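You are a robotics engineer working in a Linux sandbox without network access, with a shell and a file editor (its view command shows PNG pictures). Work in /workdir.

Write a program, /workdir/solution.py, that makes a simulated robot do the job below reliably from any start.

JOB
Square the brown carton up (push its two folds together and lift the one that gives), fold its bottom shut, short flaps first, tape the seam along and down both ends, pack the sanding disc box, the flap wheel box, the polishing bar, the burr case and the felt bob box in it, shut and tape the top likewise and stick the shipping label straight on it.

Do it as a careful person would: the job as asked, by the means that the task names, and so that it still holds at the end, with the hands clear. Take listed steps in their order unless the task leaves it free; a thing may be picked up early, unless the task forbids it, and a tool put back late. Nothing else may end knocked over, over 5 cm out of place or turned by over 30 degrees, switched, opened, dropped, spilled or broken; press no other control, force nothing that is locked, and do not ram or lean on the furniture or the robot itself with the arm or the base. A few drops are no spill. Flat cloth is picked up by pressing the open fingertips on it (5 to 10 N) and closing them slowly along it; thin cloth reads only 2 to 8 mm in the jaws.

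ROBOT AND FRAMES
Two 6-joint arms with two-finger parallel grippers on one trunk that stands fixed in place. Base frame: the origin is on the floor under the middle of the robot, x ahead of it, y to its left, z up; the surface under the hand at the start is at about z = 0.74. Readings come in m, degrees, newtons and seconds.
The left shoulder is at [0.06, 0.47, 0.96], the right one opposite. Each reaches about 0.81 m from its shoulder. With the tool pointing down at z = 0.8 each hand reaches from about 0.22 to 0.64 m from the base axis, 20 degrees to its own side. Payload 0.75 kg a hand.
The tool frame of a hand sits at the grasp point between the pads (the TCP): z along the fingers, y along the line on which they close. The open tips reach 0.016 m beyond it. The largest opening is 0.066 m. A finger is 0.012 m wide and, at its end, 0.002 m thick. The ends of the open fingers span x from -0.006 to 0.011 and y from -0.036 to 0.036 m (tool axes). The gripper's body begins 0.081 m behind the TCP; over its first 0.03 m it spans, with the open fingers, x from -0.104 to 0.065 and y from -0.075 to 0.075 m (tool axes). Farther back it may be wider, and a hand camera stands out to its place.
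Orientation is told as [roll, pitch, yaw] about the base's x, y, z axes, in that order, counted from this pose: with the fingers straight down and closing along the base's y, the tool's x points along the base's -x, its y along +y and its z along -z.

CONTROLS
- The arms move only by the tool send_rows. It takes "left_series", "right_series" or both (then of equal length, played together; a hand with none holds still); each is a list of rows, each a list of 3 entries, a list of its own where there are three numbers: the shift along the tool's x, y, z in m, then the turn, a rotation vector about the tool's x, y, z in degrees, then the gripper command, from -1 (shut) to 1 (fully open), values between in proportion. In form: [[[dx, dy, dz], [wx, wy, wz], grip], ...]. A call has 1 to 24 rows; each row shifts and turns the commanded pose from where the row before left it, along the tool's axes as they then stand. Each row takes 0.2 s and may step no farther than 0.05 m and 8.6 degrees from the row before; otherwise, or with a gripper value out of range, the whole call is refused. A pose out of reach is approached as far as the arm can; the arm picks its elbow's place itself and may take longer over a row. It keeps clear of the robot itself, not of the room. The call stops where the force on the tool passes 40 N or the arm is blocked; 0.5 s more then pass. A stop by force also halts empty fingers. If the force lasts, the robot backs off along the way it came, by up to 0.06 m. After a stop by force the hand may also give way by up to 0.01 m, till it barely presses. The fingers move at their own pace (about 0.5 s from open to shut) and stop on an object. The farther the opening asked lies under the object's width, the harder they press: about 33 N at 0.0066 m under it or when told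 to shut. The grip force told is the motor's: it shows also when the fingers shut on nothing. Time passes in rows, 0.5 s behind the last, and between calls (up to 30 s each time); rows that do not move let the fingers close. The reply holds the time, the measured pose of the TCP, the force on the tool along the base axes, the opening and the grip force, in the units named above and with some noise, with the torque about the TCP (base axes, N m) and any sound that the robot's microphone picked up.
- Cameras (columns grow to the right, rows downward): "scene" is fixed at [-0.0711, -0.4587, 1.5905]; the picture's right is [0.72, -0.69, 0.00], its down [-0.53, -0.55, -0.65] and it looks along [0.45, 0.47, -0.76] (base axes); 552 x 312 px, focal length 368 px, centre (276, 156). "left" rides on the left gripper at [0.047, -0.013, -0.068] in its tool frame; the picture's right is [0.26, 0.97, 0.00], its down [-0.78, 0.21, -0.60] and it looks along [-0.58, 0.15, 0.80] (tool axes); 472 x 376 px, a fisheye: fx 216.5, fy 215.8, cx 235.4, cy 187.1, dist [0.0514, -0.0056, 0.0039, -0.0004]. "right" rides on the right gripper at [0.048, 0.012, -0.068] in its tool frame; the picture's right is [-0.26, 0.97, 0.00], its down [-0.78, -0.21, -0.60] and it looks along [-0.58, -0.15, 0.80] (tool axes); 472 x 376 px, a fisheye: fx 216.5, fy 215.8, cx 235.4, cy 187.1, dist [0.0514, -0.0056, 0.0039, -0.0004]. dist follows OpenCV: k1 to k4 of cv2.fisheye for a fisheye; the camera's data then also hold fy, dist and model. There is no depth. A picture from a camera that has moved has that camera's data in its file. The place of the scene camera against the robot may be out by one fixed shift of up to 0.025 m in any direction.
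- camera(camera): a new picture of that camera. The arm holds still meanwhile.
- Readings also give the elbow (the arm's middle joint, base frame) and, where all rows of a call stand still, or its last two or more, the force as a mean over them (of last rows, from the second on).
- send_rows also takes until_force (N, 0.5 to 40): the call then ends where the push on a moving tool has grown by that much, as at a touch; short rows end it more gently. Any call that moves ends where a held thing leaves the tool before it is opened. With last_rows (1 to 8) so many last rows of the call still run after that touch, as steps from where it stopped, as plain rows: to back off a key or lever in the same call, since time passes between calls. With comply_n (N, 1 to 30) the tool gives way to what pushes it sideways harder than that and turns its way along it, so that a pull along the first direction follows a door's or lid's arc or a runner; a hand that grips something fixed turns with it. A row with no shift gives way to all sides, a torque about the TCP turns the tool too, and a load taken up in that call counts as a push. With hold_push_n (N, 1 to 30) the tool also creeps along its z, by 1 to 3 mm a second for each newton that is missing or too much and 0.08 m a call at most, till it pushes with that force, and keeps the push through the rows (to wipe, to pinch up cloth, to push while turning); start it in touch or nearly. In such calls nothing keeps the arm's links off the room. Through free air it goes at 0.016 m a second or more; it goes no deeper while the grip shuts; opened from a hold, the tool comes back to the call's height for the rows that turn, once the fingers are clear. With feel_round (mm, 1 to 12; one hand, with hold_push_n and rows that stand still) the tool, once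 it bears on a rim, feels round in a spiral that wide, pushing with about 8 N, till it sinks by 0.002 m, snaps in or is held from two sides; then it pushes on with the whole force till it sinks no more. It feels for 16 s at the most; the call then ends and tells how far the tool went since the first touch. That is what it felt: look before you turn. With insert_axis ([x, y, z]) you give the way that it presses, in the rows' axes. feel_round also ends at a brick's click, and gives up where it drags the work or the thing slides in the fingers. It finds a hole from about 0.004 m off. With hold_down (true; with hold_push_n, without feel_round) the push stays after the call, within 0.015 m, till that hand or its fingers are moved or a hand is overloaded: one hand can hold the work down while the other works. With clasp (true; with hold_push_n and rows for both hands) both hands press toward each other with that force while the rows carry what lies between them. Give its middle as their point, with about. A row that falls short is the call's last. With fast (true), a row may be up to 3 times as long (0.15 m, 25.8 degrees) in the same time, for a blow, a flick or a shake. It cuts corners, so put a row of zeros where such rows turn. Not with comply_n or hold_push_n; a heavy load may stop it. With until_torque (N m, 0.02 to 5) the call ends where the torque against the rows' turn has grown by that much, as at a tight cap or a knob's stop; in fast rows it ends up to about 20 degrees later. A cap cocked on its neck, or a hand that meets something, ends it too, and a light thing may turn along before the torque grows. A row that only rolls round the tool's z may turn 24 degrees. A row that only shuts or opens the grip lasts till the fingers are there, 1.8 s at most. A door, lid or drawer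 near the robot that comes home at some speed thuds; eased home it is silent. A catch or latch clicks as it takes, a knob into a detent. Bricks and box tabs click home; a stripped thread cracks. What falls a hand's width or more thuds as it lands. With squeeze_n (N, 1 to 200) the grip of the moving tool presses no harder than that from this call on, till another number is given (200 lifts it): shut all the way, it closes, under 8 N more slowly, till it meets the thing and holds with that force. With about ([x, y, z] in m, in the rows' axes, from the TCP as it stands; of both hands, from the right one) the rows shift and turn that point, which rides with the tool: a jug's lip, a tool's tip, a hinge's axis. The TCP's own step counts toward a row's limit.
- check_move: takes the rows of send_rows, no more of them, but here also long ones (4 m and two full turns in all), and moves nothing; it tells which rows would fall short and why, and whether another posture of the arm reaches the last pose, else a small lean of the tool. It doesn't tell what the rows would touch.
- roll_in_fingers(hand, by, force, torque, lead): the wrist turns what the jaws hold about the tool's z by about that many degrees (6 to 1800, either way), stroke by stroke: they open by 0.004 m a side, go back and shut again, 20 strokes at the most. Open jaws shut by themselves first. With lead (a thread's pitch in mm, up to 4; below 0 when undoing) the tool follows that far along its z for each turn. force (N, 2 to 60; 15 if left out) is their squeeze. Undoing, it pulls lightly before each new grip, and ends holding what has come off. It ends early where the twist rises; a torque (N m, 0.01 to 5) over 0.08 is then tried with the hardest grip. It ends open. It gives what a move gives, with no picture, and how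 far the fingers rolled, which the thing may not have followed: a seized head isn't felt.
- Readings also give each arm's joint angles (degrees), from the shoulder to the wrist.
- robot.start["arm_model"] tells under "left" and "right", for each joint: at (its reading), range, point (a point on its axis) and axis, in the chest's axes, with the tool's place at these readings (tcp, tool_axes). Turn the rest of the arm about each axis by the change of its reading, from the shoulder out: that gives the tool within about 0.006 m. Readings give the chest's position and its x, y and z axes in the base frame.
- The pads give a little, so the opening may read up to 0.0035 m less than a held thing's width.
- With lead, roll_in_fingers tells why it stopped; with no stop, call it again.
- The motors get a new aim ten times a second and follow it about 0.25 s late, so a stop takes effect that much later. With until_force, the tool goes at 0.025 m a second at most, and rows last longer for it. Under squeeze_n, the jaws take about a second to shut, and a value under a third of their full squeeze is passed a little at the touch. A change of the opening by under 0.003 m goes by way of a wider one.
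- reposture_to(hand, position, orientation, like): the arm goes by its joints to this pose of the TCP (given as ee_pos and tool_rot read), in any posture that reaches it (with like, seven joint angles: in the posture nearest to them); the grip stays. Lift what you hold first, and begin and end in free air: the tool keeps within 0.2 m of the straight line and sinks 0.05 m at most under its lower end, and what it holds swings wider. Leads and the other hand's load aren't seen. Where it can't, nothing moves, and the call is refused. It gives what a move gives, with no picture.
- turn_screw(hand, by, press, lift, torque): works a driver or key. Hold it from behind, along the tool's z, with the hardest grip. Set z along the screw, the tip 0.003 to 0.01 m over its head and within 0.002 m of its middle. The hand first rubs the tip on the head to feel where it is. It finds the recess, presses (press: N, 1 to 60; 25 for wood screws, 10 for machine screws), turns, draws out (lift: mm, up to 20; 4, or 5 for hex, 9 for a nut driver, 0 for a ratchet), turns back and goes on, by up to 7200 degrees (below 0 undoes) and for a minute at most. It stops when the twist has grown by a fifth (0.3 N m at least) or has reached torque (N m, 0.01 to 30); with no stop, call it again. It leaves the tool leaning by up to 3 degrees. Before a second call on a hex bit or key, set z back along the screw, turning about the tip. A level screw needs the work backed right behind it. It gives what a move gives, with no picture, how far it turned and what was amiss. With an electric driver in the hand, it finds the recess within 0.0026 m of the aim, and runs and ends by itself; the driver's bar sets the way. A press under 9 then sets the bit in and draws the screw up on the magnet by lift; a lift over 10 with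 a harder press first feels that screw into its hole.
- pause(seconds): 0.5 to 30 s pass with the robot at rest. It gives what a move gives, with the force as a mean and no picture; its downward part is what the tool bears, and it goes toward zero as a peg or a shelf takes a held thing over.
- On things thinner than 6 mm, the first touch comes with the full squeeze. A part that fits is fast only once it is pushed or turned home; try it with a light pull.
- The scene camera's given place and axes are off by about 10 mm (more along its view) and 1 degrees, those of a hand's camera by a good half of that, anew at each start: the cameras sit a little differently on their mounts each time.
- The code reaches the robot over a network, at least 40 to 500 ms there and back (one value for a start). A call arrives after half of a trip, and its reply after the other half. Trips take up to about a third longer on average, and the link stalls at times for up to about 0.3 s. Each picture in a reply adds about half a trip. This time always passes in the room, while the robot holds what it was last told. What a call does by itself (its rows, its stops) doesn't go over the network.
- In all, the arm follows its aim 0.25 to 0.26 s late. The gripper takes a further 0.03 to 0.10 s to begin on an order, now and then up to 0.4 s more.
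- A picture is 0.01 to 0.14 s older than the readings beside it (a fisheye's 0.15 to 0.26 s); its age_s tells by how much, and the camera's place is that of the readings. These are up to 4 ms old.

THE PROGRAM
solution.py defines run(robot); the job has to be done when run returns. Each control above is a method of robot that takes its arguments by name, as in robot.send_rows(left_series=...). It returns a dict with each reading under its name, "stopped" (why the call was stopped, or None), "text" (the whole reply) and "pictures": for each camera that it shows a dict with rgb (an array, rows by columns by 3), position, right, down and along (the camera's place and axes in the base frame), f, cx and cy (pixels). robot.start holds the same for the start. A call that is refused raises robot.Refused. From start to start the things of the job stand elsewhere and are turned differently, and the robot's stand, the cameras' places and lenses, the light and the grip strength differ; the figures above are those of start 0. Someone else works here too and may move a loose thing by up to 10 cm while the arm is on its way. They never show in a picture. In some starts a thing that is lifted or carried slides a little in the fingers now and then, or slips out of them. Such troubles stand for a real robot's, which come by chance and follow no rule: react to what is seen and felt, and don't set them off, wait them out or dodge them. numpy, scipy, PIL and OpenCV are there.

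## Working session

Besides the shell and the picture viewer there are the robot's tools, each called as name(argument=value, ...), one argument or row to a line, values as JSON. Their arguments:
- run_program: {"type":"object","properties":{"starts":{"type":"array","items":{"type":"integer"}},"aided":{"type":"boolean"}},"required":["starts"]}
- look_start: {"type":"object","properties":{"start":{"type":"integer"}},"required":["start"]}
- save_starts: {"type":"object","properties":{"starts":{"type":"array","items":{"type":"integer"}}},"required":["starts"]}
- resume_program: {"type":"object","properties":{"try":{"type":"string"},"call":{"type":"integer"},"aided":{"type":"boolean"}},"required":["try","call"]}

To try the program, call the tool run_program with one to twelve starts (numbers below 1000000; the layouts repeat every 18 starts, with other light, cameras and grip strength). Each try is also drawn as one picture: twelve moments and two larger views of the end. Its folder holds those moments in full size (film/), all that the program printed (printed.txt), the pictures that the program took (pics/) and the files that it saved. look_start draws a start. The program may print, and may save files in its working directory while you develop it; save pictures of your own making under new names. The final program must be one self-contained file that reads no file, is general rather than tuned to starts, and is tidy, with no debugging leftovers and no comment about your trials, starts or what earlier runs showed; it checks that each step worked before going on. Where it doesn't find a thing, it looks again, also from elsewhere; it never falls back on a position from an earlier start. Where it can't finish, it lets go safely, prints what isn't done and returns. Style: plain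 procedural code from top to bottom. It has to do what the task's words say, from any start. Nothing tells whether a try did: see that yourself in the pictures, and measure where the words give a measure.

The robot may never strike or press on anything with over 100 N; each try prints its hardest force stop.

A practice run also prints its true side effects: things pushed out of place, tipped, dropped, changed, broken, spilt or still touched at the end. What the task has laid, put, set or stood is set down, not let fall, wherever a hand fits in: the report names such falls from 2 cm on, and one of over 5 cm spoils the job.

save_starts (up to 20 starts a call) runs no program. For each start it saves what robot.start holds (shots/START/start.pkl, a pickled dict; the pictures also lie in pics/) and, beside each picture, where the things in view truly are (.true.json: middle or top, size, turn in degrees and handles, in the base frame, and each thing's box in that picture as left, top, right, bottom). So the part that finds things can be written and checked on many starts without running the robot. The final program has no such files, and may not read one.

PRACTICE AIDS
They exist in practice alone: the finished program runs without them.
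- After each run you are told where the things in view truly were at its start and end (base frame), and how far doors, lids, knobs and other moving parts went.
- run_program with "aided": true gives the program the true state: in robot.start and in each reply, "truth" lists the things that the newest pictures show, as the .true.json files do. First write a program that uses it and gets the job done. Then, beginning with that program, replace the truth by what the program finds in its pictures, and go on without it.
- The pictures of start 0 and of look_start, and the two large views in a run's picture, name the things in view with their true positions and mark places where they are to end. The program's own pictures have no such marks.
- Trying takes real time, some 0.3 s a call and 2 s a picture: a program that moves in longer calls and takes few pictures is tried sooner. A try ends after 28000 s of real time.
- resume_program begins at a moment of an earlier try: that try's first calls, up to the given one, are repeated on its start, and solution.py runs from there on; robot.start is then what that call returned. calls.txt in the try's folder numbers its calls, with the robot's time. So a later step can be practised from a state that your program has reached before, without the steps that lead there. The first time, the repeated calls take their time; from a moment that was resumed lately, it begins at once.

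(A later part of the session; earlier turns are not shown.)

run_program(
  starts=[5,9,13,16,19,22,25,26,28,36],
  aided=true,
)

```text
start 5: the program ran to its end; ended at 862 s after 299 calls; force stops 0; side effects: none; picture: runs/056_start5/film.png
truly, at the start (base frame, m): brown carton middle [0.314, 0.129, 0.742], turned -80.0 degrees; sanding disc box middle [0.217, 0.325, 0.759], turned -117.0 degrees; brown carton inside top [0.273, 0.121, 0.818], turned -80.0 degrees; flap wheel box middle [0.332, 0.39, 0.758], turned 84.0 degrees; polishing bar middle [0.242, 0.57, 0.753], turned -93.0 degrees; burr case middle [0.422, -0.354, 0.751], turned 5.0 degrees; felt bob box middle [0.224, -0.393, 0.757], turned -86.0 degrees; shipping label middle [0.479, 0.358, 0.815], turned -105.0 degrees; label feeder middle [0.516, 0.348, 0.777], turned -105.0 degrees; brown carton left top flap middle [0.389, 0.178, 0.748], turned to 0.0 degrees (shut 90.0, open 0.0); red tape gun middle [0.42, -0.195, 0.769], turned 2.0 degrees; brown carton left wall middle [0.308, 0.163, 0.748], turned to 2.0 degrees (shut 90.0, open 0.0); brown carton front top flap middle [0.399, 0.144, 0.742], turned to 0.0 degrees (shut 90.0, open 0.0); brown carton left bottom flap middle [0.227, 0.149, 0.748], turned to 0.0 degrees (shut 90.0, open 0.0); depth sleeve middle [0.415, -0.82, 0.797], turned -90.0 degrees; brown carton front bottom flap middle [0.229, 0.113, 0.742], turned to 0.0 degrees (shut 90.0, open 0.0)
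truly, at the end (base frame, m): brown carton middle [0.303, -0.093, 0.864], turned -30.0 degrees; sanding disc box middle [0.217, 0.325, 0.759], turned -117.0 degrees; brown carton inside top [0.342, -0.027, 0.906], turned -30.0 degrees; flap wheel box middle [0.332, 0.39, 0.758], turned 84.0 degrees; polishing bar middle [0.242, 0.57, 0.753], turned -93.0 degrees; burr case middle [0.422, -0.354, 0.751], turned 5.0 degrees; felt bob box middle [0.224, -0.393, 0.757], turned -86.0 degrees; shipping label middle [0.479, 0.358, 0.815], turned -105.0 degrees; brown carton left bottom flap middle [0.279, 0.008, 0.908], turned to 90.0 degrees (shut 90.0, open 0.0); brown carton right bottom flap middle [0.408, -0.064, 0.908], turned to 90.0 degrees (shut 90.0, open 0.0); brown carton right wall middle [0.44, -0.084, 0.864], turned to 88.4 degrees (shut 90.0, open 0.0); brown carton left wall middle [0.247, 0.028, 0.864], turned to 88.4 degrees (shut 90.0, open 0.0); brown carton back bottom flap middle [0.365, 0.005, 0.912], turned to 90.3 degrees (shut 90.0, open 0.0); brown carton front bottom flap middle [0.322, -0.06, 0.912], turned to 90.3 degrees (shut 90.0, open 0.0); brown carton back wall middle [0.384, 0.038, 0.864], turned to 91.6 degrees (shut 90.0, open 0.0); red tape gun middle [0.428, -0.197, 0.769], turned -1.0 degrees
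truly, parts that move: brown carton left top flap turns from 90 (shut) to 0 (open) degrees: 0 at the start, 0 to 0 on the way, -0 at the end; brown carton left wall turns from 90 (shut) to 0 (open) degrees: 2 at the start, 2 to 135.1 on the way, 88.4 at the end; brown carton front top flap turns from 90 (shut) to 0 (open) degrees: 0 at the start, 0 to 3.3 on the way, 1.5 at the end; brown carton left bottom flap turns from 90 (shut) to 0 (open) degrees: 0 at the start, 0 to 133.7 on the way, 90 at the end; brown carton front bottom flap turns from 90 (shut) to 0 (open) degrees: 0 at the start, 0 to 90.3 on the way, 90.3 at the end; brown carton right wall turns from 90 (shut) to 0 (open) degrees: 2 at the start, 2 to 135.1 on the way, 88.4 at the end; brown carton right bottom flap turns from 90 (shut) to 0 (open) degrees: -0 at the start, -0 to 133.7 on the way, 90 at the end; brown carton back wall turns from 90 (shut) to 0 (open) degrees: 178 at the start, 45 to 178 on the way, 91.6 at the end
FAILED in 5: the carton does not take the shape that it should

start 9: the program ran to its end; ended at 1492 s after 477 calls; force stops 0; side effects: none; picture: runs/056_start9/film.png
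truly, at the start (base frame, m): sanding disc box middle [0.353, 0.426, 0.759], turned -76.0 degrees; brown carton inside top [0.403, 0.181, 0.818], turned -117.0 degrees; flap wheel box middle [0.295, 0.521, 0.758], turned -171.0 degrees; polishing bar middle [0.406, 0.56, 0.753], turned 131.0 degrees; burr case middle [0.323, -0.317, 0.751], turned -84.0 degrees; felt bob box middle [0.427, -0.337, 0.757], turned -28.0 degrees; shipping label middle [0.52, 0.491, 0.815], turned -77.0 degrees; brown carton back bottom flap middle [0.295, 0.067, 0.751], turned to 0.0 degrees (shut 90.0, open 0.0); brown carton back wall middle [0.372, 0.028, 0.751], turned to 178.0 degrees (shut 90.0, open 0.0); brown carton back top flap middle [0.449, -0.011, 0.751], turned to 0.0 degrees (shut 90.0, open 0.0); brown carton left bottom flap middle [0.382, 0.23, 0.748], turned to 0.0 degrees (shut 90.0, open 0.0); brown carton front bottom flap middle [0.363, 0.201, 0.742], turned to 0.0 degrees (shut 90.0, open 0.0); red tape gun middle [0.456, -0.154, 0.769], turned 8.0 degrees; label feeder middle [0.557, 0.5, 0.777], turned -77.0 degrees; brown carton left wall middle [0.456, 0.193, 0.748], turned to 2.0 degrees (shut 90.0, open 0.0); brown carton front top flap middle [0.517, 0.123, 0.742], turned to 0.0 degrees (shut 90.0, open 0.0)
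truly, at the end (base frame, m): brown carton middle [0.419, 0.086, 0.79], turned -29.0 degrees; brown carton inside top [0.382, 0.02, 0.748], turned -29.0 degrees; shipping label middle [0.399, 0.053, 0.84], turned -120.0 degrees; label feeder middle [0.557, 0.5, 0.777], turned -77.0 degrees; red tape gun middle [0.47, -0.156, 0.769], turned 6.0 degrees; brown carton left top flap middle [0.318, 0.056, 0.834], turned to 90.0 degrees (shut 90.0, open 0.0); brown carton left wall middle [0.284, 0.074, 0.79], turned to 89.9 degrees (shut 90.0, open 0.0); wooden block middle [0.38, -0.805, 0.749], turned -95.0 degrees; brown carton front top flap middle [0.401, 0.053, 0.838], turned to 90.3 degrees (shut 90.0, open 0.0)
truly, parts that move: brown carton back bottom flap turns from 90 (shut) to 0 (open) degrees: 0 at the start, 0 to 90.3 on the way, 90 at the end; brown carton back wall turns from 90 (shut) to 0 (open) degrees: 178 at the start, 45 to 178 on the way, 90.1 at the end; brown carton back top flap turns from 90 (shut) to 0 (open) degrees: 0 at the start, -78.6 to 90.3 on the way, 90.1 at the end; brown carton left bottom flap turns from 90 (shut) to 0 (open) degrees: 0 at the start, 0 to 133.4 on the way, 89.7 at the end; brown carton front bottom flap turns from 90 (shut) to 0 (open) degrees: 0 at the start, 0 to 90.3 on the way, 90 at the end; brown carton left wall turns from 90 (shut) to 0 (open) degrees: 2 at the start, 2 to 135 on the way, 89.9 at the end; brown carton front top flap turns from 90 (shut) to 0 (open) degrees: 0 at the start, -82.5 to 90.3 on the way, 90.3 at the end; brown carton left top flap turns from 90 (shut) to 0 (open) degrees: 0 at the start, 0 to 131.1 on the way, 90 at the end
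ok

start 13: the program ran to its end; ended at 1703 s after 502 calls; force stops 0; side effects: none; picture: runs/056_start13/film.png
truly, at the start (base frame, m): brown carton middle [0.345, 0.15, 0.742], turned -90.0 degrees; sanding disc box middle [0.244, 0.519, 0.759], turned 133.0 degrees; brown carton inside top [0.303, 0.15, 0.818], turned -90.0 degrees; flap wheel box middle [0.354, 0.532, 0.758], turned -36.0 degrees; polishing bar middle [0.556, 0.234, 0.753], turned 130.0 degrees; burr case middle [0.271, -0.387, 0.751], turned 114.0 degrees; felt bob box middle [0.384, -0.366, 0.757], turned -19.0 degrees; shipping label middle [0.473, 0.395, 0.815], turned -90.0 degrees; brown carton back wall middle [0.345, 0.0, 0.751], turned to 178.0 degrees (shut 90.0, open 0.0); brown carton back top flap middle [0.431, 0.0, 0.751], turned to 0.0 degrees (shut 90.0, open 0.0); brown carton back bottom flap middle [0.259, 0.0, 0.751], turned to 0.0 degrees (shut 90.0, open 0.0); brown carton front top flap middle [0.431, 0.15, 0.742], turned to 0.0 degrees (shut 90.0, open 0.0); brown carton left wall middle [0.345, 0.185, 0.748], turned to 2.0 degrees (shut 90.0, open 0.0); brown carton front bottom flap middle [0.259, 0.15, 0.742], turned to 0.0 degrees (shut 90.0, open 0.0); brown carton left top flap middle [0.428, 0.185, 0.748], turned to 0.0 degrees (shut 90.0, open 0.0); red tape gun middle [0.363, -0.215, 0.769], turned 0.0 degrees
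truly, at the end (base frame, m): brown carton middle [0.468, 0.034, 0.79], turned -33.0 degrees; brown carton inside top [0.427, -0.03, 0.748], turned -33.0 degrees; shipping label middle [0.445, 0.001, 0.84], turned -122.0 degrees; label feeder middle [0.511, 0.395, 0.777], turned -90.0 degrees; red tape gun middle [0.37, -0.216, 0.769], turned -1.0 degrees; brown carton back wall middle [0.385, -0.095, 0.79], turned to 90.4 degrees (shut 90.0, open 0.0); depth sleeve middle [0.415, -0.82, 0.797], turned -90.0 degrees; brown carton back top flap middle [0.406, -0.063, 0.838], turned to 90.1 degrees (shut 90.0, open 0.0)
truly, parts that move: brown carton back wall turns from 90 (shut) to 0 (open) degrees: 178 at the start, 45 to 178 on the way, 90.4 at the end; brown carton back top flap turns from 90 (shut) to 0 (open) degrees: 0 at the start, -78.9 to 90.3 on the way, 90.1 at the end; brown carton back bottom flap turns from 90 (shut) to 0 (open) degrees: 0 at the start, 0 to 90.3 on the way, 90 at the end; brown carton front top flap turns from 90 (shut) to 0 (open) degrees: 0 at the start, -79.9 to 90.3 on the way, 90.3 at the end; brown carton left wall turns from 90 (shut) to 0 (open) degrees: 2 at the start, 2 to 135 on the way, 89.6 at the end; brown carton front bottom flap turns from 90 (shut) to 0 (open) degrees: 0 at the start, 0 to 90.3 on the way, 90 at the end; brown carton left top flap turns from 90 (shut) to 0 (open) degrees: 0 at the start, 0 to 131.1 on the way, 90 at the end; brown carton left bottom flap turns from 90 (shut) to 0 (open) degrees: 0 at the start, 0 to 133.4 on the way, 89.7 at the end
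ok

start 16: the program ran to its end; ended at 1567 s after 487 calls; force stops 1, the hardest at 40 N; side effects: none; picture: runs/056_start16/film.png
truly, at the start (base frame, m): sanding disc box middle [0.26, 0.32, 0.759], turned 106.0 degrees; brown carton inside top [0.345, 0.1, 0.818], turned -76.0 degrees; flap wheel box middle [0.262, 0.44, 0.758], turned 68.0 degrees; polishing bar middle [0.364, 0.487, 0.753], turned -63.0 degrees; burr case middle [0.24, -0.41, 0.751], turned -150.0 degrees; felt bob box middle [0.439, -0.403, 0.757], turned -22.0 degrees; shipping label middle [0.388, 0.333, 0.815], turned -94.0 degrees; brown carton back bottom flap middle [0.339, -0.057, 0.751], turned to 0.0 degrees (shut 90.0, open 0.0); label feeder middle [0.426, 0.33, 0.777], turned -94.0 degrees; brown carton back wall middle [0.422, -0.035, 0.751], turned to 178.0 degrees (shut 90.0, open 0.0); brown carton front bottom flap middle [0.302, 0.089, 0.742], turned to 0.0 degrees (shut 90.0, open 0.0); brown carton left bottom flap middle [0.297, 0.124, 0.748], turned to 0.0 degrees (shut 90.0, open 0.0); brown carton left wall middle [0.377, 0.144, 0.748], turned to 2.0 degrees (shut 90.0, open 0.0); red tape gun middle [0.383, -0.23, 0.769], turned -5.0 degrees; brown carton left top flap middle [0.457, 0.164, 0.748], turned to 0.0 degrees (shut 90.0, open 0.0); brown carton back top flap middle [0.506, -0.014, 0.751], turned to 0.0 degrees (shut 90.0, open 0.0)
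truly, at the end (base frame, m): brown carton middle [0.439, 0.031, 0.79], turned -33.0 degrees; shipping label middle [0.419, -0.002, 0.84], turned -123.0 degrees; label feeder middle [0.426, 0.33, 0.777], turned -94.0 degrees; red tape gun middle [0.39, -0.229, 0.769], turned -4.0 degrees; brown carton back wall middle [0.356, -0.099, 0.79], turned to 90.1 degrees (shut 90.0, open 0.0); brown carton back top flap middle [0.376, -0.066, 0.838], turned to 90.0 degrees (shut 90.0, open 0.0); brown carton right top flap middle [0.459, -0.074, 0.834], turned to 89.7 degrees (shut 90.0, open 0.0); brown carton right wall middle [0.491, -0.094, 0.79], turned to 89.9 degrees (shut 90.0, open 0.0)
truly, parts that move: brown carton back bottom flap turns from 90 (shut) to 0 (open) degrees: 0 at the start, 0 to 90.4 on the way, 90 at the end; brown carton back wall turns from 90 (shut) to 0 (open) degrees: 178 at the start, 45 to 178 on the way, 90.1 at the end; brown carton front bottom flap turns from 90 (shut) to 0 (open) degrees: 0 at the start, 0 to 90.4 on the way, 90 at the end; brown carton left bottom flap turns from 90 (shut) to 0 (open) degrees: 0 at the start, 0 to 133.2 on the way, 89.7 at the end; brown carton left wall turns from 90 (shut) to 0 (open) degrees: 2 at the start, 2 to 135 on the way, 89.9 at the end; brown carton left top flap turns from 90 (shut) to 0 (open) degrees: 0 at the start, 0 to 131.1 on the way, 89.7 at the end; brown carton back top flap turns from 90 (shut) to 0 (open) degrees: 0 at the start, -79.5 to 90.4 on the way, 90 at the end; brown carton front top flap turns from 90 (shut) to 0 (open) degrees: 0 at the start, -81.6 to 90.3 on the way, 89.7 at the end
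ok

start 19: the program ran to its end; ended at 1506 s after 458 calls; force stops 0; side effects: none; picture: runs/056_start19/film.png
truly, at the start (base frame, m): brown carton middle [0.495, 0.1, 0.742], turned -90.0 degrees; sanding disc box middle [0.361, 0.27, 0.759], turned -67.0 degrees; brown carton inside top [0.453, 0.1, 0.818], turned -90.0 degrees; flap wheel box middle [0.415, 0.456, 0.758], turned -9.0 degrees; polishing bar middle [0.519, 0.421, 0.753], turned -100.0 degrees; burr case middle [0.491, -0.42, 0.751], turned -97.0 degrees; felt bob box middle [0.598, -0.393, 0.757], turned -30.0 degrees; shipping label middle [0.623, 0.345, 0.815], turned -90.0 degrees; brown carton back bottom flap middle [0.409, -0.05, 0.751], turned to 0.0 degrees (shut 90.0, open 0.0); brown carton left wall middle [0.495, 0.135, 0.748], turned to 2.0 degrees (shut 90.0, open 0.0); brown carton left bottom flap middle [0.413, 0.135, 0.748], turned to 0.0 degrees (shut 90.0, open 0.0); brown carton left top flap middle [0.577, 0.135, 0.748], turned to 0.0 degrees (shut 90.0, open 0.0); label feeder middle [0.661, 0.345, 0.777], turned -90.0 degrees; brown carton back wall middle [0.495, -0.05, 0.751], turned to 178.0 degrees (shut 90.0, open 0.0); brown carton front bottom flap middle [0.409, 0.1, 0.742], turned to 0.0 degrees (shut 90.0, open 0.0); brown carton front top flap middle [0.581, 0.1, 0.742], turned to 0.0 degrees (shut 90.0, open 0.0)
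truly, at the end (base frame, m): brown carton middle [0.464, 0.022, 0.79], turned -32.0 degrees; shipping label middle [0.442, -0.012, 0.84], turned -122.0 degrees; red tape gun middle [0.518, -0.265, 0.769], turned 0.0 degrees; brown carton back wall middle [0.383, -0.109, 0.79], turned to 90.2 degrees (shut 90.0, open 0.0); brown carton back top flap middle [0.403, -0.077, 0.838], turned to 90.1 degrees (shut 90.0, open 0.0); brown carton right top flap middle [0.486, -0.083, 0.834], turned to 90.0 degrees (shut 90.0, open 0.0); label feeder middle [0.661, 0.345, 0.777], turned -90.0 degrees; brown carton right wall middle [0.518, -0.103, 0.79], turned to 89.8 degrees (shut 90.0, open 0.0)
truly, parts that move: brown carton back bottom flap turns from 90 (shut) to 0 (open) degrees: 0 at the start, 0 to 90.3 on the way, 90 at the end; brown carton left wall turns from 90 (shut) to 0 (open) degrees: 2 at the start, 2 to 135 on the way, 89.8 at the end; brown carton left bottom flap turns from 90 (shut) to 0 (open) degrees: 0 at the start, 0 to 133.4 on the way, 89.7 at the end; brown carton left top flap turns from 90 (shut) to 0 (open) degrees: 0 at the start, 0 to 131.1 on the way, 90 at the end; brown carton back wall turns from 90 (shut) to 0 (open) degrees: 178 at the start, 45 to 178 on the way, 90.2 at the end; brown carton front bottom flap turns from 90 (shut) to 0 (open) degrees: 0 at the start, 0 to 90.3 on the way, 90 at the end; brown carton front top flap turns from 90 (shut) to 0 (open) degrees: 0 at the start, -79.2 to 90.3 on the way, 90.3 at the end; brown carton back top flap turns from 90 (shut) to 0 (open) degrees: 0 at the start, -77.1 to 90.3 on the way, 90.1 at the end
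ok

start 22: the program ran to its end; ended at 1496 s after 471 calls; force stops 0; side effects: none; picture: runs/056_start22/film.png
truly, at the start (base frame, m): brown carton middle [0.354, 0.065, 0.742], turned -89.0 degrees; sanding disc box middle [0.634, 0.216, 0.759], turned -54.0 degrees; brown carton inside top [0.312, 0.064, 0.818], turned -89.0 degrees; flap wheel box middle [0.425, 0.462, 0.758], turned 178.0 degrees; polishing bar middle [0.556, 0.298, 0.753], turned -2.0 degrees; burr case middle [0.477, -0.419, 0.751], turned -56.0 degrees; felt bob box middle [0.363, -0.397, 0.757], turned -36.0 degrees; shipping label middle [0.595, 0.429, 0.815], turned -96.0 degrees; brown carton back bottom flap middle [0.271, -0.087, 0.751], turned to 0.0 degrees (shut 90.0, open 0.0); brown carton back wall middle [0.358, -0.085, 0.751], turned to 178.0 degrees (shut 90.0, open 0.0); brown carton left wall middle [0.354, 0.1, 0.748], turned to 2.0 degrees (shut 90.0, open 0.0); brown carton left top flap middle [0.436, 0.102, 0.748], turned to 0.0 degrees (shut 90.0, open 0.0); brown carton left bottom flap middle [0.271, 0.098, 0.748], turned to 0.0 degrees (shut 90.0, open 0.0); brown carton back top flap middle [0.444, -0.083, 0.751], turned to 0.0 degrees (shut 90.0, open 0.0); brown carton front bottom flap middle [0.268, 0.063, 0.742], turned to 0.0 degrees (shut 90.0, open 0.0); brown carton front top flap middle [0.441, 0.067, 0.742], turned to 0.0 degrees (shut 90.0, open 0.0)
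truly, at the end (base frame, m): shipping label middle [0.424, 0.015, 0.84], turned -123.0 degrees; label feeder middle [0.633, 0.425, 0.777], turned -96.0 degrees; brown carton back wall middle [0.361, -0.082, 0.79], turned to 90.2 degrees (shut 90.0, open 0.0); brown carton back top flap middle [0.382, -0.05, 0.838], turned to 90.1 degrees (shut 90.0, open 0.0); red tape gun middle [0.566, -0.193, 0.769], turned 13.0 degrees; brown carton right top flap middle [0.465, -0.057, 0.834], turned to 90.0 degrees (shut 90.0, open 0.0)
truly, parts that move: brown carton back bottom flap turns from 90 (shut) to 0 (open) degrees: 0 at the start, 0 to 90.3 on the way, 90 at the end; brown carton back wall turns from 90 (shut) to 0 (open) degrees: 178 at the start, 45 to 178 on the way, 90.2 at the end; brown carton left wall turns from 90 (shut) to 0 (open) degrees: 2 at the start, 2 to 135 on the way, 89.8 at the end; brown carton left top flap turns from 90 (shut) to 0 (open) degrees: 0 at the start, 0 to 131.1 on the way, 90 at the end; brown carton left bottom flap turns from 90 (shut) to 0 (open) degrees: 0 at the start, 0 to 133.5 on the way, 89.7 at the end; brown carton back top flap turns from 90 (shut) to 0 (open) degrees: 0 at the start, -78.1 to 90.3 on the way, 90.1 at the end; brown carton front bottom flap turns from 90 (shut) to 0 (open) degrees: 0 at the start, 0 to 90.3 on the way, 90 at the end; brown carton front top flap turns from 90 (shut) to 0 (open) degrees: 0 at the start, -66.9 to 90.3 on the way, 90.3 at the end
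ok

start 25: the program ran to its end; ended at 1524 s after 467 calls; force stops 0; side effects: none; picture: runs/056_start25/film.png
truly, at the start (base frame, m): sanding disc box middle [0.383, 0.287, 0.759], turned -108.0 degrees; brown carton inside top [0.269, 0.073, 0.818], turned -88.0 degrees; flap wheel box middle [0.373, 0.423, 0.758], turned -6.0 degrees; polishing bar middle [0.586, 0.164, 0.753], turned -114.0 degrees; burr case middle [0.39, -0.424, 0.751], turned -167.0 degrees; felt bob box middle [0.339, -0.502, 0.757], turned 167.0 degrees; shipping label middle [0.547, 0.316, 0.815], turned -59.0 degrees; brown carton back wall middle [0.316, -0.075, 0.751], turned to 178.0 degrees (shut 90.0, open 0.0); brown carton back top flap middle [0.403, -0.072, 0.751], turned to 0.0 degrees (shut 90.0, open 0.0); brown carton back bottom flap middle [0.23, -0.078, 0.751], turned to 0.0 degrees (shut 90.0, open 0.0); brown carton front top flap middle [0.398, 0.077, 0.742], turned to 0.0 degrees (shut 90.0, open 0.0); brown carton left wall middle [0.31, 0.109, 0.748], turned to 2.0 degrees (shut 90.0, open 0.0); brown carton left top flap middle [0.392, 0.112, 0.748], turned to 0.0 degrees (shut 90.0, open 0.0); brown carton front bottom flap middle [0.225, 0.071, 0.742], turned to 0.0 degrees (shut 90.0, open 0.0); brown carton left bottom flap middle [0.228, 0.107, 0.748], turned to 0.0 degrees (shut 90.0, open 0.0); red tape gun middle [0.479, -0.246, 0.769], turned -4.0 degrees
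truly, at the end (base frame, m): brown carton middle [0.473, 0.033, 0.79], turned -33.0 degrees; brown carton inside top [0.431, -0.031, 0.748], turned -33.0 degrees; shipping label middle [0.448, 0.002, 0.84], turned -123.0 degrees; red tape gun middle [0.482, -0.246, 0.769], turned -4.0 degrees; label feeder middle [0.579, 0.335, 0.777], turned -59.0 degrees; brown carton back wall middle [0.389, -0.095, 0.79], turned to 90.0 degrees (shut 90.0, open 0.0); brown carton back top flap middle [0.41, -0.063, 0.838], turned to 90.1 degrees (shut 90.0, open 0.0)
truly, parts that move: brown carton back wall turns from 90 (shut) to 0 (open) degrees: 178 at the start, 45 to 178 on the way, 90 at the end; brown carton back top flap turns from 90 (shut) to 0 (open) degrees: 0 at the start, -81.2 to 90.3 on the way, 90.1 at the end; brown carton back bottom flap turns from 90 (shut) to 0 (open) degrees: 0 at the start, 0 to 90.3 on the way, 90 at the end; brown carton front top flap turns from 90 (shut) to 0 (open) degrees: 0 at the start, -79.2 to 90.3 on the way, 90.3 at the end; brown carton left wall turns from 90 (shut) to 0 (open) degrees: 2 at the start, 2 to 135.1 on the way, 90 at the end; brown carton left top flap turns from 90 (shut) to 0 (open) degrees: 0 at the start, 0 to 131.1 on the way, 90 at the end; brown carton front bottom flap turns from 90 (shut) to 0 (open) degrees: 0 at the start, 0 to 90.3 on the way, 90 at the end; brown carton left bottom flap turns from 90 (shut) to 0 (open) degrees: 0 at the start, 0 to 133.5 on the way, 89.7 at the end
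ok

start 26: the program ran to its end; ended at 1690 s after 530 calls; force stops 1, the hardest at 40 N; side effects: none; picture: runs/056_start26/film.png
truly, at the start (base frame, m): sanding disc box middle [0.416, 0.315, 0.759], turned 57.0 degrees; brown carton inside top [0.427, 0.065, 0.818], turned -90.0 degrees; flap wheel box middle [0.44, 0.504, 0.758], turned 57.0 degrees; polishing bar middle [0.536, 0.335, 0.753], turned 146.0 degrees; burr case middle [0.432, -0.42, 0.751], turned 3.0 degrees; felt bob box middle [0.591, -0.437, 0.757], turned 32.0 degrees; shipping label middle [0.654, 0.286, 0.815], turned -124.0 degrees; brown carton left bottom flap middle [0.386, 0.1, 0.748], turned to 0.0 degrees (shut 90.0, open 0.0); brown carton left wall middle [0.469, 0.1, 0.748], turned to 2.0 degrees (shut 90.0, open 0.0); brown carton front bottom flap middle [0.382, 0.065, 0.742], turned to 0.0 degrees (shut 90.0, open 0.0); brown carton left top flap middle [0.551, 0.1, 0.748], turned to 0.0 degrees (shut 90.0, open 0.0); brown carton front top flap middle [0.555, 0.065, 0.742], turned to 0.0 degrees (shut 90.0, open 0.0); brown carton back bottom flap middle [0.382, -0.085, 0.751], turned to 0.0 degrees (shut 90.0, open 0.0); brown carton back wall middle [0.468, -0.085, 0.751], turned to 178.0 degrees (shut 90.0, open 0.0); label feeder middle [0.686, 0.265, 0.777], turned -124.0 degrees; brown carton back top flap middle [0.555, -0.085, 0.751], turned to 0.0 degrees (shut 90.0, open 0.0)
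truly, at the end (base frame, m): brown carton middle [0.472, 0.006, 0.79], turned -33.0 degrees; shipping label middle [0.451, -0.026, 0.84], turned -124.0 degrees; brown carton back wall middle [0.389, -0.123, 0.79], turned to 90.7 degrees (shut 90.0, open 0.0); brown carton back top flap middle [0.41, -0.091, 0.838], turned to 90.1 degrees (shut 90.0, open 0.0); red tape gun middle [0.614, -0.282, 0.769], turned 3.0 degrees; brown carton right wall middle [0.524, -0.12, 0.79], turned to 89.3 degrees (shut 90.0, open 0.0)
truly, parts that move: brown carton left bottom flap turns from 90 (shut) to 0 (open) degrees: 0 at the start, 0 to 134.1 on the way, 89.7 at the end; brown carton left wall turns from 90 (shut) to 0 (open) degrees: 2 at the start, 2 to 135 on the way, 89.3 at the end; brown carton front bottom flap turns from 90 (shut) to 0 (open) degrees: 0 at the start, 0 to 90.3 on the way, 90 at the end; brown carton left top flap turns from 90 (shut) to 0 (open) degrees: 0 at the start, 0 to 131.1 on the way, 90 at the end; brown carton front top flap turns from 90 (shut) to 0 (open) degrees: 0 at the start, -82.4 to 90.3 on the way, 90.3 at the end; brown carton back bottom flap turns from 90 (shut) to 0 (open) degrees: 0 at the start, 0 to 90.3 on the way, 90 at the end; brown carton back wall turns from 90 (shut) to 0 (open) degrees: 178 at the start, 45 to 178 on the way, 90.7 at the end; brown carton back top flap turns from 90 (shut) to 0 (open) degrees: 0 at the start, -76.8 to 90.3 on the way, 90.1 at the end
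ok

start 28: the program ran to its end; ended at 1456 s after 527 calls; force stops 0; side effects: none; picture: runs/056_start28/film.png
truly, at the start (base frame, m): brown carton middle [0.345, 0.1, 0.742], turned -90.0 degrees; sanding disc box middle [0.363, 0.309, 0.759], turned 42.0 degrees; brown carton inside top [0.303, 0.1, 0.818], turned -90.0 degrees; flap wheel box middle [0.246, 0.445, 0.758], turned -136.0 degrees; polishing bar middle [0.561, 0.139, 0.753], turned -170.0 degrees; burr case middle [0.283, -0.48, 0.751], turned 35.0 degrees; felt bob box middle [0.391, -0.41, 0.757], turned -14.0 degrees; shipping label middle [0.473, 0.345, 0.815], turned -90.0 degrees; brown carton back wall middle [0.345, -0.05, 0.751], turned to 178.0 degrees (shut 90.0, open 0.0); label feeder middle [0.511, 0.345, 0.777], turned -90.0 degrees; brown carton back top flap middle [0.431, -0.05, 0.751], turned to 0.0 degrees (shut 90.0, open 0.0); brown carton back bottom flap middle [0.259, -0.05, 0.751], turned to 0.0 degrees (shut 90.0, open 0.0); red tape gun middle [0.364, -0.265, 0.769], turned 0.0 degrees; brown carton left top flap middle [0.427, 0.135, 0.748], turned to 0.0 degrees (shut 90.0, open 0.0); brown carton front top flap middle [0.431, 0.1, 0.742], turned to 0.0 degrees (shut 90.0, open 0.0); brown carton left wall middle [0.345, 0.135, 0.748], turned to 2.0 degrees (shut 90.0, open 0.0)
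truly, at the end (base frame, m): brown carton middle [0.532, 0.092, 0.79], turned -64.0 degrees; sanding disc box middle [0.522, 0.01, 0.766], turned 25.0 degrees; brown carton inside top [0.463, 0.059, 0.748], turned -64.0 degrees; flap wheel box middle [0.412, 0.092, 0.765], turned -68.0 degrees; polishing bar middle [0.573, 0.14, 0.753], turned -163.0 degrees; burr case middle [0.283, -0.48, 0.751], turned 35.0 degrees; felt bob box middle [0.391, -0.41, 0.757], turned -14.0 degrees; shipping label middle [0.473, 0.345, 0.815], turned -90.0 degrees; brown carton right top flap middle [0.512, -0.042, 0.872], turned to 0.0 degrees (shut 90.0, open 0.0); red tape gun middle [0.366, -0.265, 0.769], turned 0.0 degrees; brown carton right wall middle [0.512, -0.042, 0.79], turned to 89.8 degrees (shut 90.0, open 0.0); brown carton back top flap middle [0.372, 0.014, 0.868], turned to -38.8 degrees (shut 90.0, open 0.0); brown carton right bottom flap middle [0.495, -0.008, 0.746], turned to 89.8 degrees (shut 90.0, open 0.0); label feeder middle [0.511, 0.345, 0.777], turned -90.0 degrees; brown carton back wall middle [0.394, 0.025, 0.79], turned to 90.2 degrees (shut 90.0, open 0.0); brown carton left top flap middle [0.414, 0.16, 0.872], turned to -1.3 degrees (shut 90.0, open 0.0)
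truly, parts that move: brown carton back wall turns from 90 (shut) to 0 (open) degrees: 178 at the start, 45 to 178 on the way, 90.2 at the end; brown carton back top flap turns from 90 (shut) to 0 (open) degrees: 0 at the start, -76.8 to 1.1 on the way, -38.8 at the end; brown carton back bottom flap turns from 90 (shut) to 0 (open) degrees: 0 at the start, 0 to 90.3 on the way, 90 at the end; brown carton left top flap turns from 90 (shut) to 0 (open) degrees: 0 at the start, -3 to 7.7 on the way, -1.3 at the end; brown carton front top flap turns from 90 (shut) to 0 (open) degrees: 0 at the start, -73.6 to 1.8 on the way, -40.4 at the end; brown carton left wall turns from 90 (shut) to 0 (open) degrees: 2 at the start, 2 to 135 on the way, 89.8 at the end; brown carton left bottom flap turns from 90 (shut) to 0 (open) degrees: 0 at the start, 0 to 133.4 on the way, 89.8 at the end; brown carton front bottom flap turns from 90 (shut) to 0 (open) degrees: 0 at the start, 0 to 90.3 on the way, 90.1 at the end
FAILED in 8: the polishing bar is not to be found

start 36: the program ran to its end; ended at 1679 s after 499 calls; force stops 0; side effects: none; picture: runs/056_start36/film.png
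truly, at the start (base frame, m): brown carton middle [0.416, 0.069, 0.742], turned -78.0 degrees; sanding disc box middle [0.366, 0.286, 0.759], turned 85.0 degrees; brown carton inside top [0.375, 0.06, 0.818], turned -78.0 degrees; flap wheel box middle [0.613, 0.481, 0.758], turned -36.0 degrees; polishing bar middle [0.442, 0.352, 0.753], turned -75.0 degrees; burr case middle [0.423, -0.353, 0.751], turned 5.0 degrees; felt bob box middle [0.446, -0.47, 0.757], turned 173.0 degrees; shipping label middle [0.572, 0.32, 0.815], turned -109.0 degrees; brown carton back bottom flap middle [0.363, -0.096, 0.751], turned to 0.0 degrees (shut 90.0, open 0.0); brown carton back wall middle [0.448, -0.078, 0.751], turned to 178.0 degrees (shut 90.0, open 0.0); brown carton front bottom flap middle [0.332, 0.051, 0.742], turned to 0.0 degrees (shut 90.0, open 0.0); brown carton left bottom flap middle [0.328, 0.086, 0.748], turned to 0.0 degrees (shut 90.0, open 0.0); label feeder middle [0.608, 0.308, 0.777], turned -109.0 degrees; brown carton left wall middle [0.409, 0.103, 0.748], turned to 2.0 degrees (shut 90.0, open 0.0); brown carton back top flap middle [0.532, -0.06, 0.751], turned to 0.0 degrees (shut 90.0, open 0.0); brown carton left top flap middle [0.49, 0.12, 0.748], turned to 0.0 degrees (shut 90.0, open 0.0)
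truly, at the end (base frame, m): brown carton middle [0.465, 0.037, 0.79], turned -33.0 degrees; brown carton inside top [0.423, -0.027, 0.748], turned -33.0 degrees; shipping label middle [0.442, 0.007, 0.84], turned -123.0 degrees; label feeder middle [0.608, 0.308, 0.777], turned -109.0 degrees; brown carton back wall middle [0.383, -0.092, 0.79], turned to 91.2 degrees (shut 90.0, open 0.0); brown carton back top flap middle [0.404, -0.061, 0.838], turned to 90.1 degrees (shut 90.0, open 0.0); red tape gun middle [0.594, -0.228, 0.769], turned -1.0 degrees
truly, parts that move: brown carton back bottom flap turns from 90 (shut) to 0 (open) degrees: 0 at the start, 0 to 90.3 on the way, 90 at the end; brown carton back wall turns from 90 (shut) to 0 (open) degrees: 178 at the start, 45 to 178 on the way, 91.2 at the end; brown carton front bottom flap turns from 90 (shut) to 0 (open) degrees: 0 at the start, 0 to 90.3 on the way, 90 at the end; brown carton left bottom flap turns from 90 (shut) to 0 (open) degrees: 0 at the start, 0 to 133.5 on the way, 89.7 at the end; brown carton left wall turns from 90 (shut) to 0 (open) degrees: 2 at the start, 2 to 135.1 on the way, 88.9 at the end; brown carton back top flap turns from 90 (shut) to 0 (open) degrees: 0 at the start, -79.4 to 90.3 on the way, 90.1 at the end; brown carton left top flap turns from 90 (shut) to 0 (open) degrees: 0 at the start, 0 to 131.1 on the way, 90 at the end; brown carton front top flap turns from 90 (shut) to 0 (open) degrees: 0 at the start, -78.1 to 90.3 on the way, 90.3 at the end
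ok
```

```bash
cd /workdir; grep -e STOP -e TROUBLE -e "TAPED F" runs/056_start*/out.txt | sed 's/runs.056_start//; s/.out.txt//' | cut -c1-150; python dev/top2.py 56_5 56_13 56_26 56_36 | cut -c1-230; python dev/end2.py 56_5 | cut -c1-120
```

```text
13:199 t667  TAPED False
16:106 t253 STOP stopped in row 8 (left hand): the force on the tool passed its limit at 40 N (the readings are from after the stop); the commanded po
16:106 t256 TROUBLE an arm was stopped on its way ['square_up', 'work_until', 'open_carton', 'perform', 'play']
22:193 t596  TAPED False
22:195 t600 TROUBLE there is no room for the hand at the tape gun ['ready_gun', 'take_gun', 'reach_for', '<lambda>', 'gun_plan']
26:175 t554 TROUBLE a hand has not met what it should ['work_until', 'lay_tape', 'tape_far_end', 'perform', 'play']
26:198 t612  TAPED False
26:246 t776 STOP stopped in row 18 (left hand): the force on the tool passed its limit at 40 N (the readings are from after the stop); the commanded p
26:246 t780 TROUBLE an arm was stopped on its way ['move_carton', 'work', 'carry_out', 'perform', 'play']
28:228 t778 STOP stopped in row 11 (left hand): the held thing left the tool; the commanded pose is now the measured one t: 780.8 left_ee_pos: [0.4482
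28:228 t780 TROUBLE an arm was stopped on its way ['pack_item', 'carry_out', 'go_to_start', 'travel', 'play']
28:292 t939 TROUBLE the flap wheel box does not stay where it was seen ['run', 'pack', 'insist', 'pack_item', 'reach_for']
28:308 t982 TROUBLE the flap wheel box does not stay where it was seen ['run', 'pack', 'insist', 'pack_item', 'reach_for']
28:324 t1024 TROUBLE the flap wheel box does not stay where it was seen ['run', 'pack', 'insist', 'pack_item', 'reach_for']
28:340 t1067 TROUBLE the flap wheel box does not stay where it was seen ['run', 'pack', 'insist', 'pack_item', 'reach_for']
28:378 t1168 TROUBLE the polishing bar does not stay where it was seen ['run', 'pack', 'insist', 'pack_item', 'reach_for']
28:394 t1207 TROUBLE the polishing bar does not stay where it was seen ['run', 'pack', 'insist', 'pack_item', 'reach_for']
28:432 t1286 TROUBLE the polishing bar does not stay where it was seen ['run', 'pack', 'insist', 'pack_item', 'reach_for']
28:466 t1346 TROUBLE the polishing bar is not to be found ['insist', 'pack_item', 'reach_for', 'find', 'search_for']
28:524 t1451 TROUBLE the polishing bar is not to be found ['insist', 'pack_item', 'reach_for', 'find', 'search_for']
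36:423 t1418  TAPED False
5:204 t607  TAPED False
5:252 t735  TAPED False
5:299 t861  TAPED False
5:299 t861 TROUBLE the carton does not take the shape that it should ['_run_code', '<module>', 'run', 'tape_seam', 'work_until']
56_13:173 g23 |126,8,33 t-3 p+7 M0.9R |78,-1,62 t-3 p-0 M-0.0R |46,-7,63 t0 p-0 M0.1R |-24,-10,61 t1 p+0 M0.1R |-117,-7,58 t1 p-0 M-0.3 |-126,-15,22 t-1 p-8 M-0.9
56_13:216 g22 |127,10,33 t-3 p+7 M1.0R |79,3,63 t-4 p+0 M0.0R |41,-5,62 t-1 p-0 M0.0R |-25,-5,61 t0 p+0 M0.1R |-120,-6,53 t1 p-0 M-0.3R |-124,-12,20 t0 p-7 M-0.8 |-125,-16,18 t-1 p-8 M-1.0R
56_13:456 g22 |127,5,26 t-1 p+7 M1.0R |87,1,60 t-1 p+2 M0.0R |54,-3,60 t1 p+2 M0.2R |-17,-2,60 t1 p+1 M0.2R |-116,0,56 t1 p+0 M-0.4R |-127,-15,19 t-1 p-8 M-1.0R
56_26:167 g32 |127,7,30 t-2 p+5 M1.1R |91,4,63 t-1 p+3 M0.1R |58,0,63 t1 p+3 M0.2R |-13,0,63 t1 p+2 M0.2R |-104,2,63 t3 p+2 M-0.2R |-124,5,60 t4 p+1 M-0.5 |-119,4,56 t5 p-2 M-0.5R |-92,0,64 t6 p-1 M0.2
56_26:216 g32 |127,9,30 t-3 p+6 M1.1R |85,10,64 t-6 p+2 M0.1R |52,10,64 t-5 p+1 M0.2R |-17,8,63 t-5 p+2 M0.2R |-116,1,58 t-1 p+1 M-0.3R |-128,3,59 t-1 p+1 M-0.4 |-124,-5,24 t-1 p-6 M-0.8R |-125,-6,23 t-1 p-7 M-1.0R
56_26:478 g32 |125,7,29 t-2 p+5 M1.0R |92,8,60 t-3 p+4 M0.1R |60,0,60 t-1 p+4 M0.2R |-11,-3,60 t1 p+4 M0.2R |-107,3,63 t-1 p+4 M-0.4R |-127,6,65 t-2 p+2 M-0.4 |-125,-4,26 t-1 p-6 M-0.9RR
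56_36:172 g32 |125,7,36 t-3 p+7 M0.9R |73,3,62 t-4 p+0 M-0.1R |41,3,63 t-4 p+0 M0.1R |-28,2,62 t-4 p+0 M0.1R |-122,-5,54 t-1 p+0 M-0.4R |-126,-13,27 t-1 p-4 M-1.0RR
56_36:400 g32 |125,7,32 t-3 p+7 M1.1R |77,2,61 t-4 p+1 M0.0R |44,0,60 t-3 p+1 M0.1R |-26,1,60 t-3 p+1 M0.1R |-120,-5,53 t0 p+1 M-0.3R |-125,-12,24 t0 p-5 M-1.0R
56_36:451 g32 |127,7,35 t-3 p+7 M1.2R |76,1,61 t-3 p+1 M-0.0R |44,-2,60 t-2 p+1 M0.1R |-27,-8,60 t-1 p+1 M0.0R |-119,-4,56 t0 p+1 M-0.3R |-124,-10,22 t0 p-6 M-0.9R |-125,-12,21 t-1 p-6 M-1.1
56_5:178 g21 |125,9,35 t-3 p+8 M0.8R |71,-1,62 t-3 p-0 M-0.0R |40,-9,62 t0 p+1 M0.0R |-26,-10,62 t1 p+1 M0.2 |-122,-9,54 t1 p+0 M-0.4
56_5:222 g22 |128,8,36 t-4 p+8 M0.9R |78,1,63 t-5 p+1 M-0.0R |42,0,63 t-5 p+0 M0.1R |-25,-1,62 t-3 p+0 M0.2R |-119,-9,54 t0 p+1 M-0.4R |-124,-17,18 t-2 p-7 M-0.8 |-125,-21,18 t-3 p-9 M-0.9 |-126,-29,14 t-4 p-10 M-0.9 |-128,-33,13 
56_5:270 g21 |127,6,35 t-2 p+8 M0.8R |72,0,63 t-4 p-1 M-0.1R |38,0,63 t-4 p-0 M0.1R |-25,-3,62 t-2 p+1 M0.2R |-121,-11,54 t0 p+0 M-0.4R |-125,-22,18 t-3 p-8 M-0.7 |-126,-22,19 t-3 p-8 M-0.9 |-126,-25,18 t-3 p-9 M-1.0
== 56_5
184 roller [-135  -11   54] lead 51 walltilt 0.5 skew 0.0 tcp y -1 rot [ 0 -7  1] w 21.8 g 22 
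228 roller [-131   -7   53] lead 50 walltilt 1.3 skew -1.0 tcp y -0 rot [ 0 -6  1] w 21.8 g 22 
229 roller [-124  -13   18] lead 57 walltilt -3.2 skew -2.0 tcp y 4 rot [ 4 -8 -7] w 23.9 g 22 
230 roller [-125  -15   18] lead 56 walltilt -4.9 skew -3.0 tcp y 4 rot [ 6 -9 -8] w 24.2 g 22 
231 roller [-125  -19   14] lead 55 walltilt -8.2 skew -4.0 tcp y 5 rot [  9 -11  -9] w 24.7 g 22 
232 roller [-126  -21   14] lead 54 walltilt -10.5 skew -5.0 tcp y 5 rot [ 11 -12 -10] w 25.2 g 22 
233 roller [-156  -24  -30] lead 48 walltilt -12.3 skew -5.0 tcp y 2 rot [ 12 -14 -11] w 25.5 g 22 
276 roller [-136   -9   55] lead 50 walltilt 1.3 skew -1.0 tcp y -0 rot [ 0 -6  1] w 21.6 g 22 
277 roller [-126  -16   19] lead 57 walltilt -5.1 skew -3.0 tcp y 4 rot [ 6 -9 -7] w 23.4 g 22 
278 roller [-126  -17   19] lead 57 walltilt -5.5 skew -3.0 tcp y 3 rot [  6 -10  -7] w 23.4 g 22 
279 roller [-126  -19   18] lead 56 walltilt -6.4 skew -3.0 tcp y 4 rot [  6 -10  -8] w 23.9 g 21 
280 roller [-152  -23  -24] lead 51 walltilt -9.2 skew -4.0 tcp y 1 rot [  9 -13  -9] w 24.4 g 22 
```

```bash
cd /workdir && sed -n '/STEP 6/,/^300 /p' runs/056_start28/out.txt | cut -c1-190 | sed 's/| (.*//' | head -60; python dev/rv.py "load('56_28',280); cs=sorted(cams('reach_for',260)); print([(c,[w for w in LG[c][1]['who'] if w in('find','search_for')]) for c in cs][:14])"
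```

```text
195 t636 STEP 6 turning it top up
199 t665    move_carton l err[ 0  0 -1] F[ 0 -2  2] w11.6 r err[-1  0 -1] F[2 0 1] w11.7 |  
202 t679    move_carton l err[ 1  0 -1] F[ 4 -4 -2] w11.6 r err[ 1  0 -1] F[ 0  1 -4] w11.7 
207 t688    agreement 0.84 1.52
210 t697    agreement 0.88 1.83
210 t697  SEEN (432.5 5.2) yaw -76.6 wall 90 up[67 90 93 91] low[1 1 1 1] roll 0 cpu 13
210 t697  TRUE (437.0 11.0 790) yaw -75.5 tilt 90 wall 89.8 b[89 89? 90? 90?] t[0 0 0 1]
210 t697  TOPUP True
210 t697 STEP 7 spreading the top flaps
212 t711    bend l err[ 0  1 -2] F[ 1 -2  2] w0.0 r err[-2 -1  0] F[2 1 3] w0.0 |  
213 t716    bend l err[-5 -3  2] F[ 5 -6  5] w0.0 r err[ 3 -2 -2] F[-1 -3  6] w0.0 
215 t720    bend l err[-1 -1 -2] F[-10   7  -3] w0.0 r err[0 1 0] F[ 1  0 -4] w0.0 
218 t725    agreement 0.86 1.54
218 t725  SEEN (430.7 4.3) yaw -77.9 wall 91 up[  7   4 -40 -41] low[90 90 90 90] roll 0 cpu 8
218 t725  TRUE (435.5 10.0 790) yaw -76.7 tilt 90 wall 89.8 b[89? 89? 90? 90?] t[0 0 -39 -36]
218 t725 STEP 8 packing the five things
221 t766    place sanding disc box [0.363 0.305 0.759] 41 err [-0.1 -3.9  0. ] -1.1 tilt 0
223 t771    reach_for l err[-1  1  0] F[-1 -2  2] w66.0 |  
225 t773    reach_for l err[-3  1  0] F[-2  1  2] w66.0 |  
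227 t778    pack_item l err[1 0 0] F[-1  0 -5] w55.4 
228 t778 STOP stopped in row 11 (left hand): the held thing left the tool; the commanded pose is now the measured one t: 780.8 left_ee_pos: [0.4482, 0.1993, 0.9679] left_tool_rot: [-5.3, -32
228 t780 TROUBLE an arm was stopped on its way ['pack_item', 'carry_out', 'go_to_start', 'travel', 'play']
239 t796    agreement 0.80 1.50
242 t803    agreement 0.95 1.80
242 t803  SEEN (430.9 4.7) yaw -77.1 wall 90 up[  4   5 -39 -40] low[90 90 90 90] roll 0 cpu 11
242 t803  TRUE (435.5 10.0 790) yaw -76.7 tilt 90 wall 89.8 b[89 89? 90? 90?] t[0 0 -39 -36]
246 t818    place sanding disc box [0.409 0.208 0.759] 44 err [-1.8 -5.4  0. ] -1.4 tilt 0
248 t821    place sanding disc box [0.409 0.208 0.759] 44 err [-2.3 -5.2  0. ] -1.2 tilt 0
252 t834    place sanding disc box [0.409 0.208 0.759] 44 err [-2.2 -5.4  0. ] -1.2 tilt 0
254 t840    reach_for l err[0 0 0] F[-4  3  1] w66.0 |  
256 t842    reach_for l err[-1  0  1] F[-2  3  2] w66.0 |  
258 t847    pack_item l err[ 0 -1  0] F[-1  1 -5] w55.4 
260 t854    pack_item l err[ 0 -1  0] F[1 0 1] w55.4 |  
261 t857    pack_item l err[-1  0 -1] F[ 2 -1  1] w55.4 
263 t862    pack_item l err[0 0 0] F[ 0  0 -2] w63.6 
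266 t869    place sanding disc box [ 0.478 -0.059  0.768] -78 err [-4.5 -7.4  2. ] -1.0 tilt 0
269 t873    agreement 0.83 1.52
272 t881    agreement 0.95 1.66
272 t881  SEEN (430.3 4.3) yaw -77.0 wall 90 up[  4   5 -39 -39] low[90 90 90 90] roll 0 cpu 10
272 t881  TRUE (435.5 10.0 790) yaw -76.7 tilt 90 wall 89.8 b[89 89? 90? 90?] t[0 0 -39 -36]
275 t898    place flap wheel box [0.246 0.441 0.758] 44 err [-0.1 -3.6  0. ] -0.1 tilt 0
277 t903    reach_for l err[1 1 0] F[1 1 2] w63.6 |  
279 t905    reach_for l err[-1 -1 -2] F[-1 -1 -3] w63.6 |  
281 t910    place flap wheel box [0.324 0.412 0.758] 45 err [ 5.2 -7.2  0. ] -1.2 tilt 0
283 t913    place flap wheel box [0.319 0.416 0.758] 45 err [ 0.1 -3.1  0. ] -0.8 tilt 0
288 t927    place flap wheel box [0.319 0.416 0.758] 45 err [ 0.  -2.9  0. ] -0.9 tilt 0
292 t939    place flap wheel box [0.319 0.416 0.758] 45 err [ 0.2 -3.1  0. ] -1.2 tilt 0
292 t939 TROUBLE the flap wheel box does not stay where it was seen ['run', 'pack', 'insist', 'pack_item', 'reach_for']
300 t957    place flap wheel box [0.319 0.416 0.758] 45 err [ 0.2 -3.1  0. ] -1.0 tilt 0
[(275, []), (278, []), (281, ['find']), (283, ['find']), (286, []), (288, ['find']), (290, []), (292, ['find']), (298, []), (300, ['find']), (302, []), (304, ['find']), (306, []), (308, ['find'])]
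```

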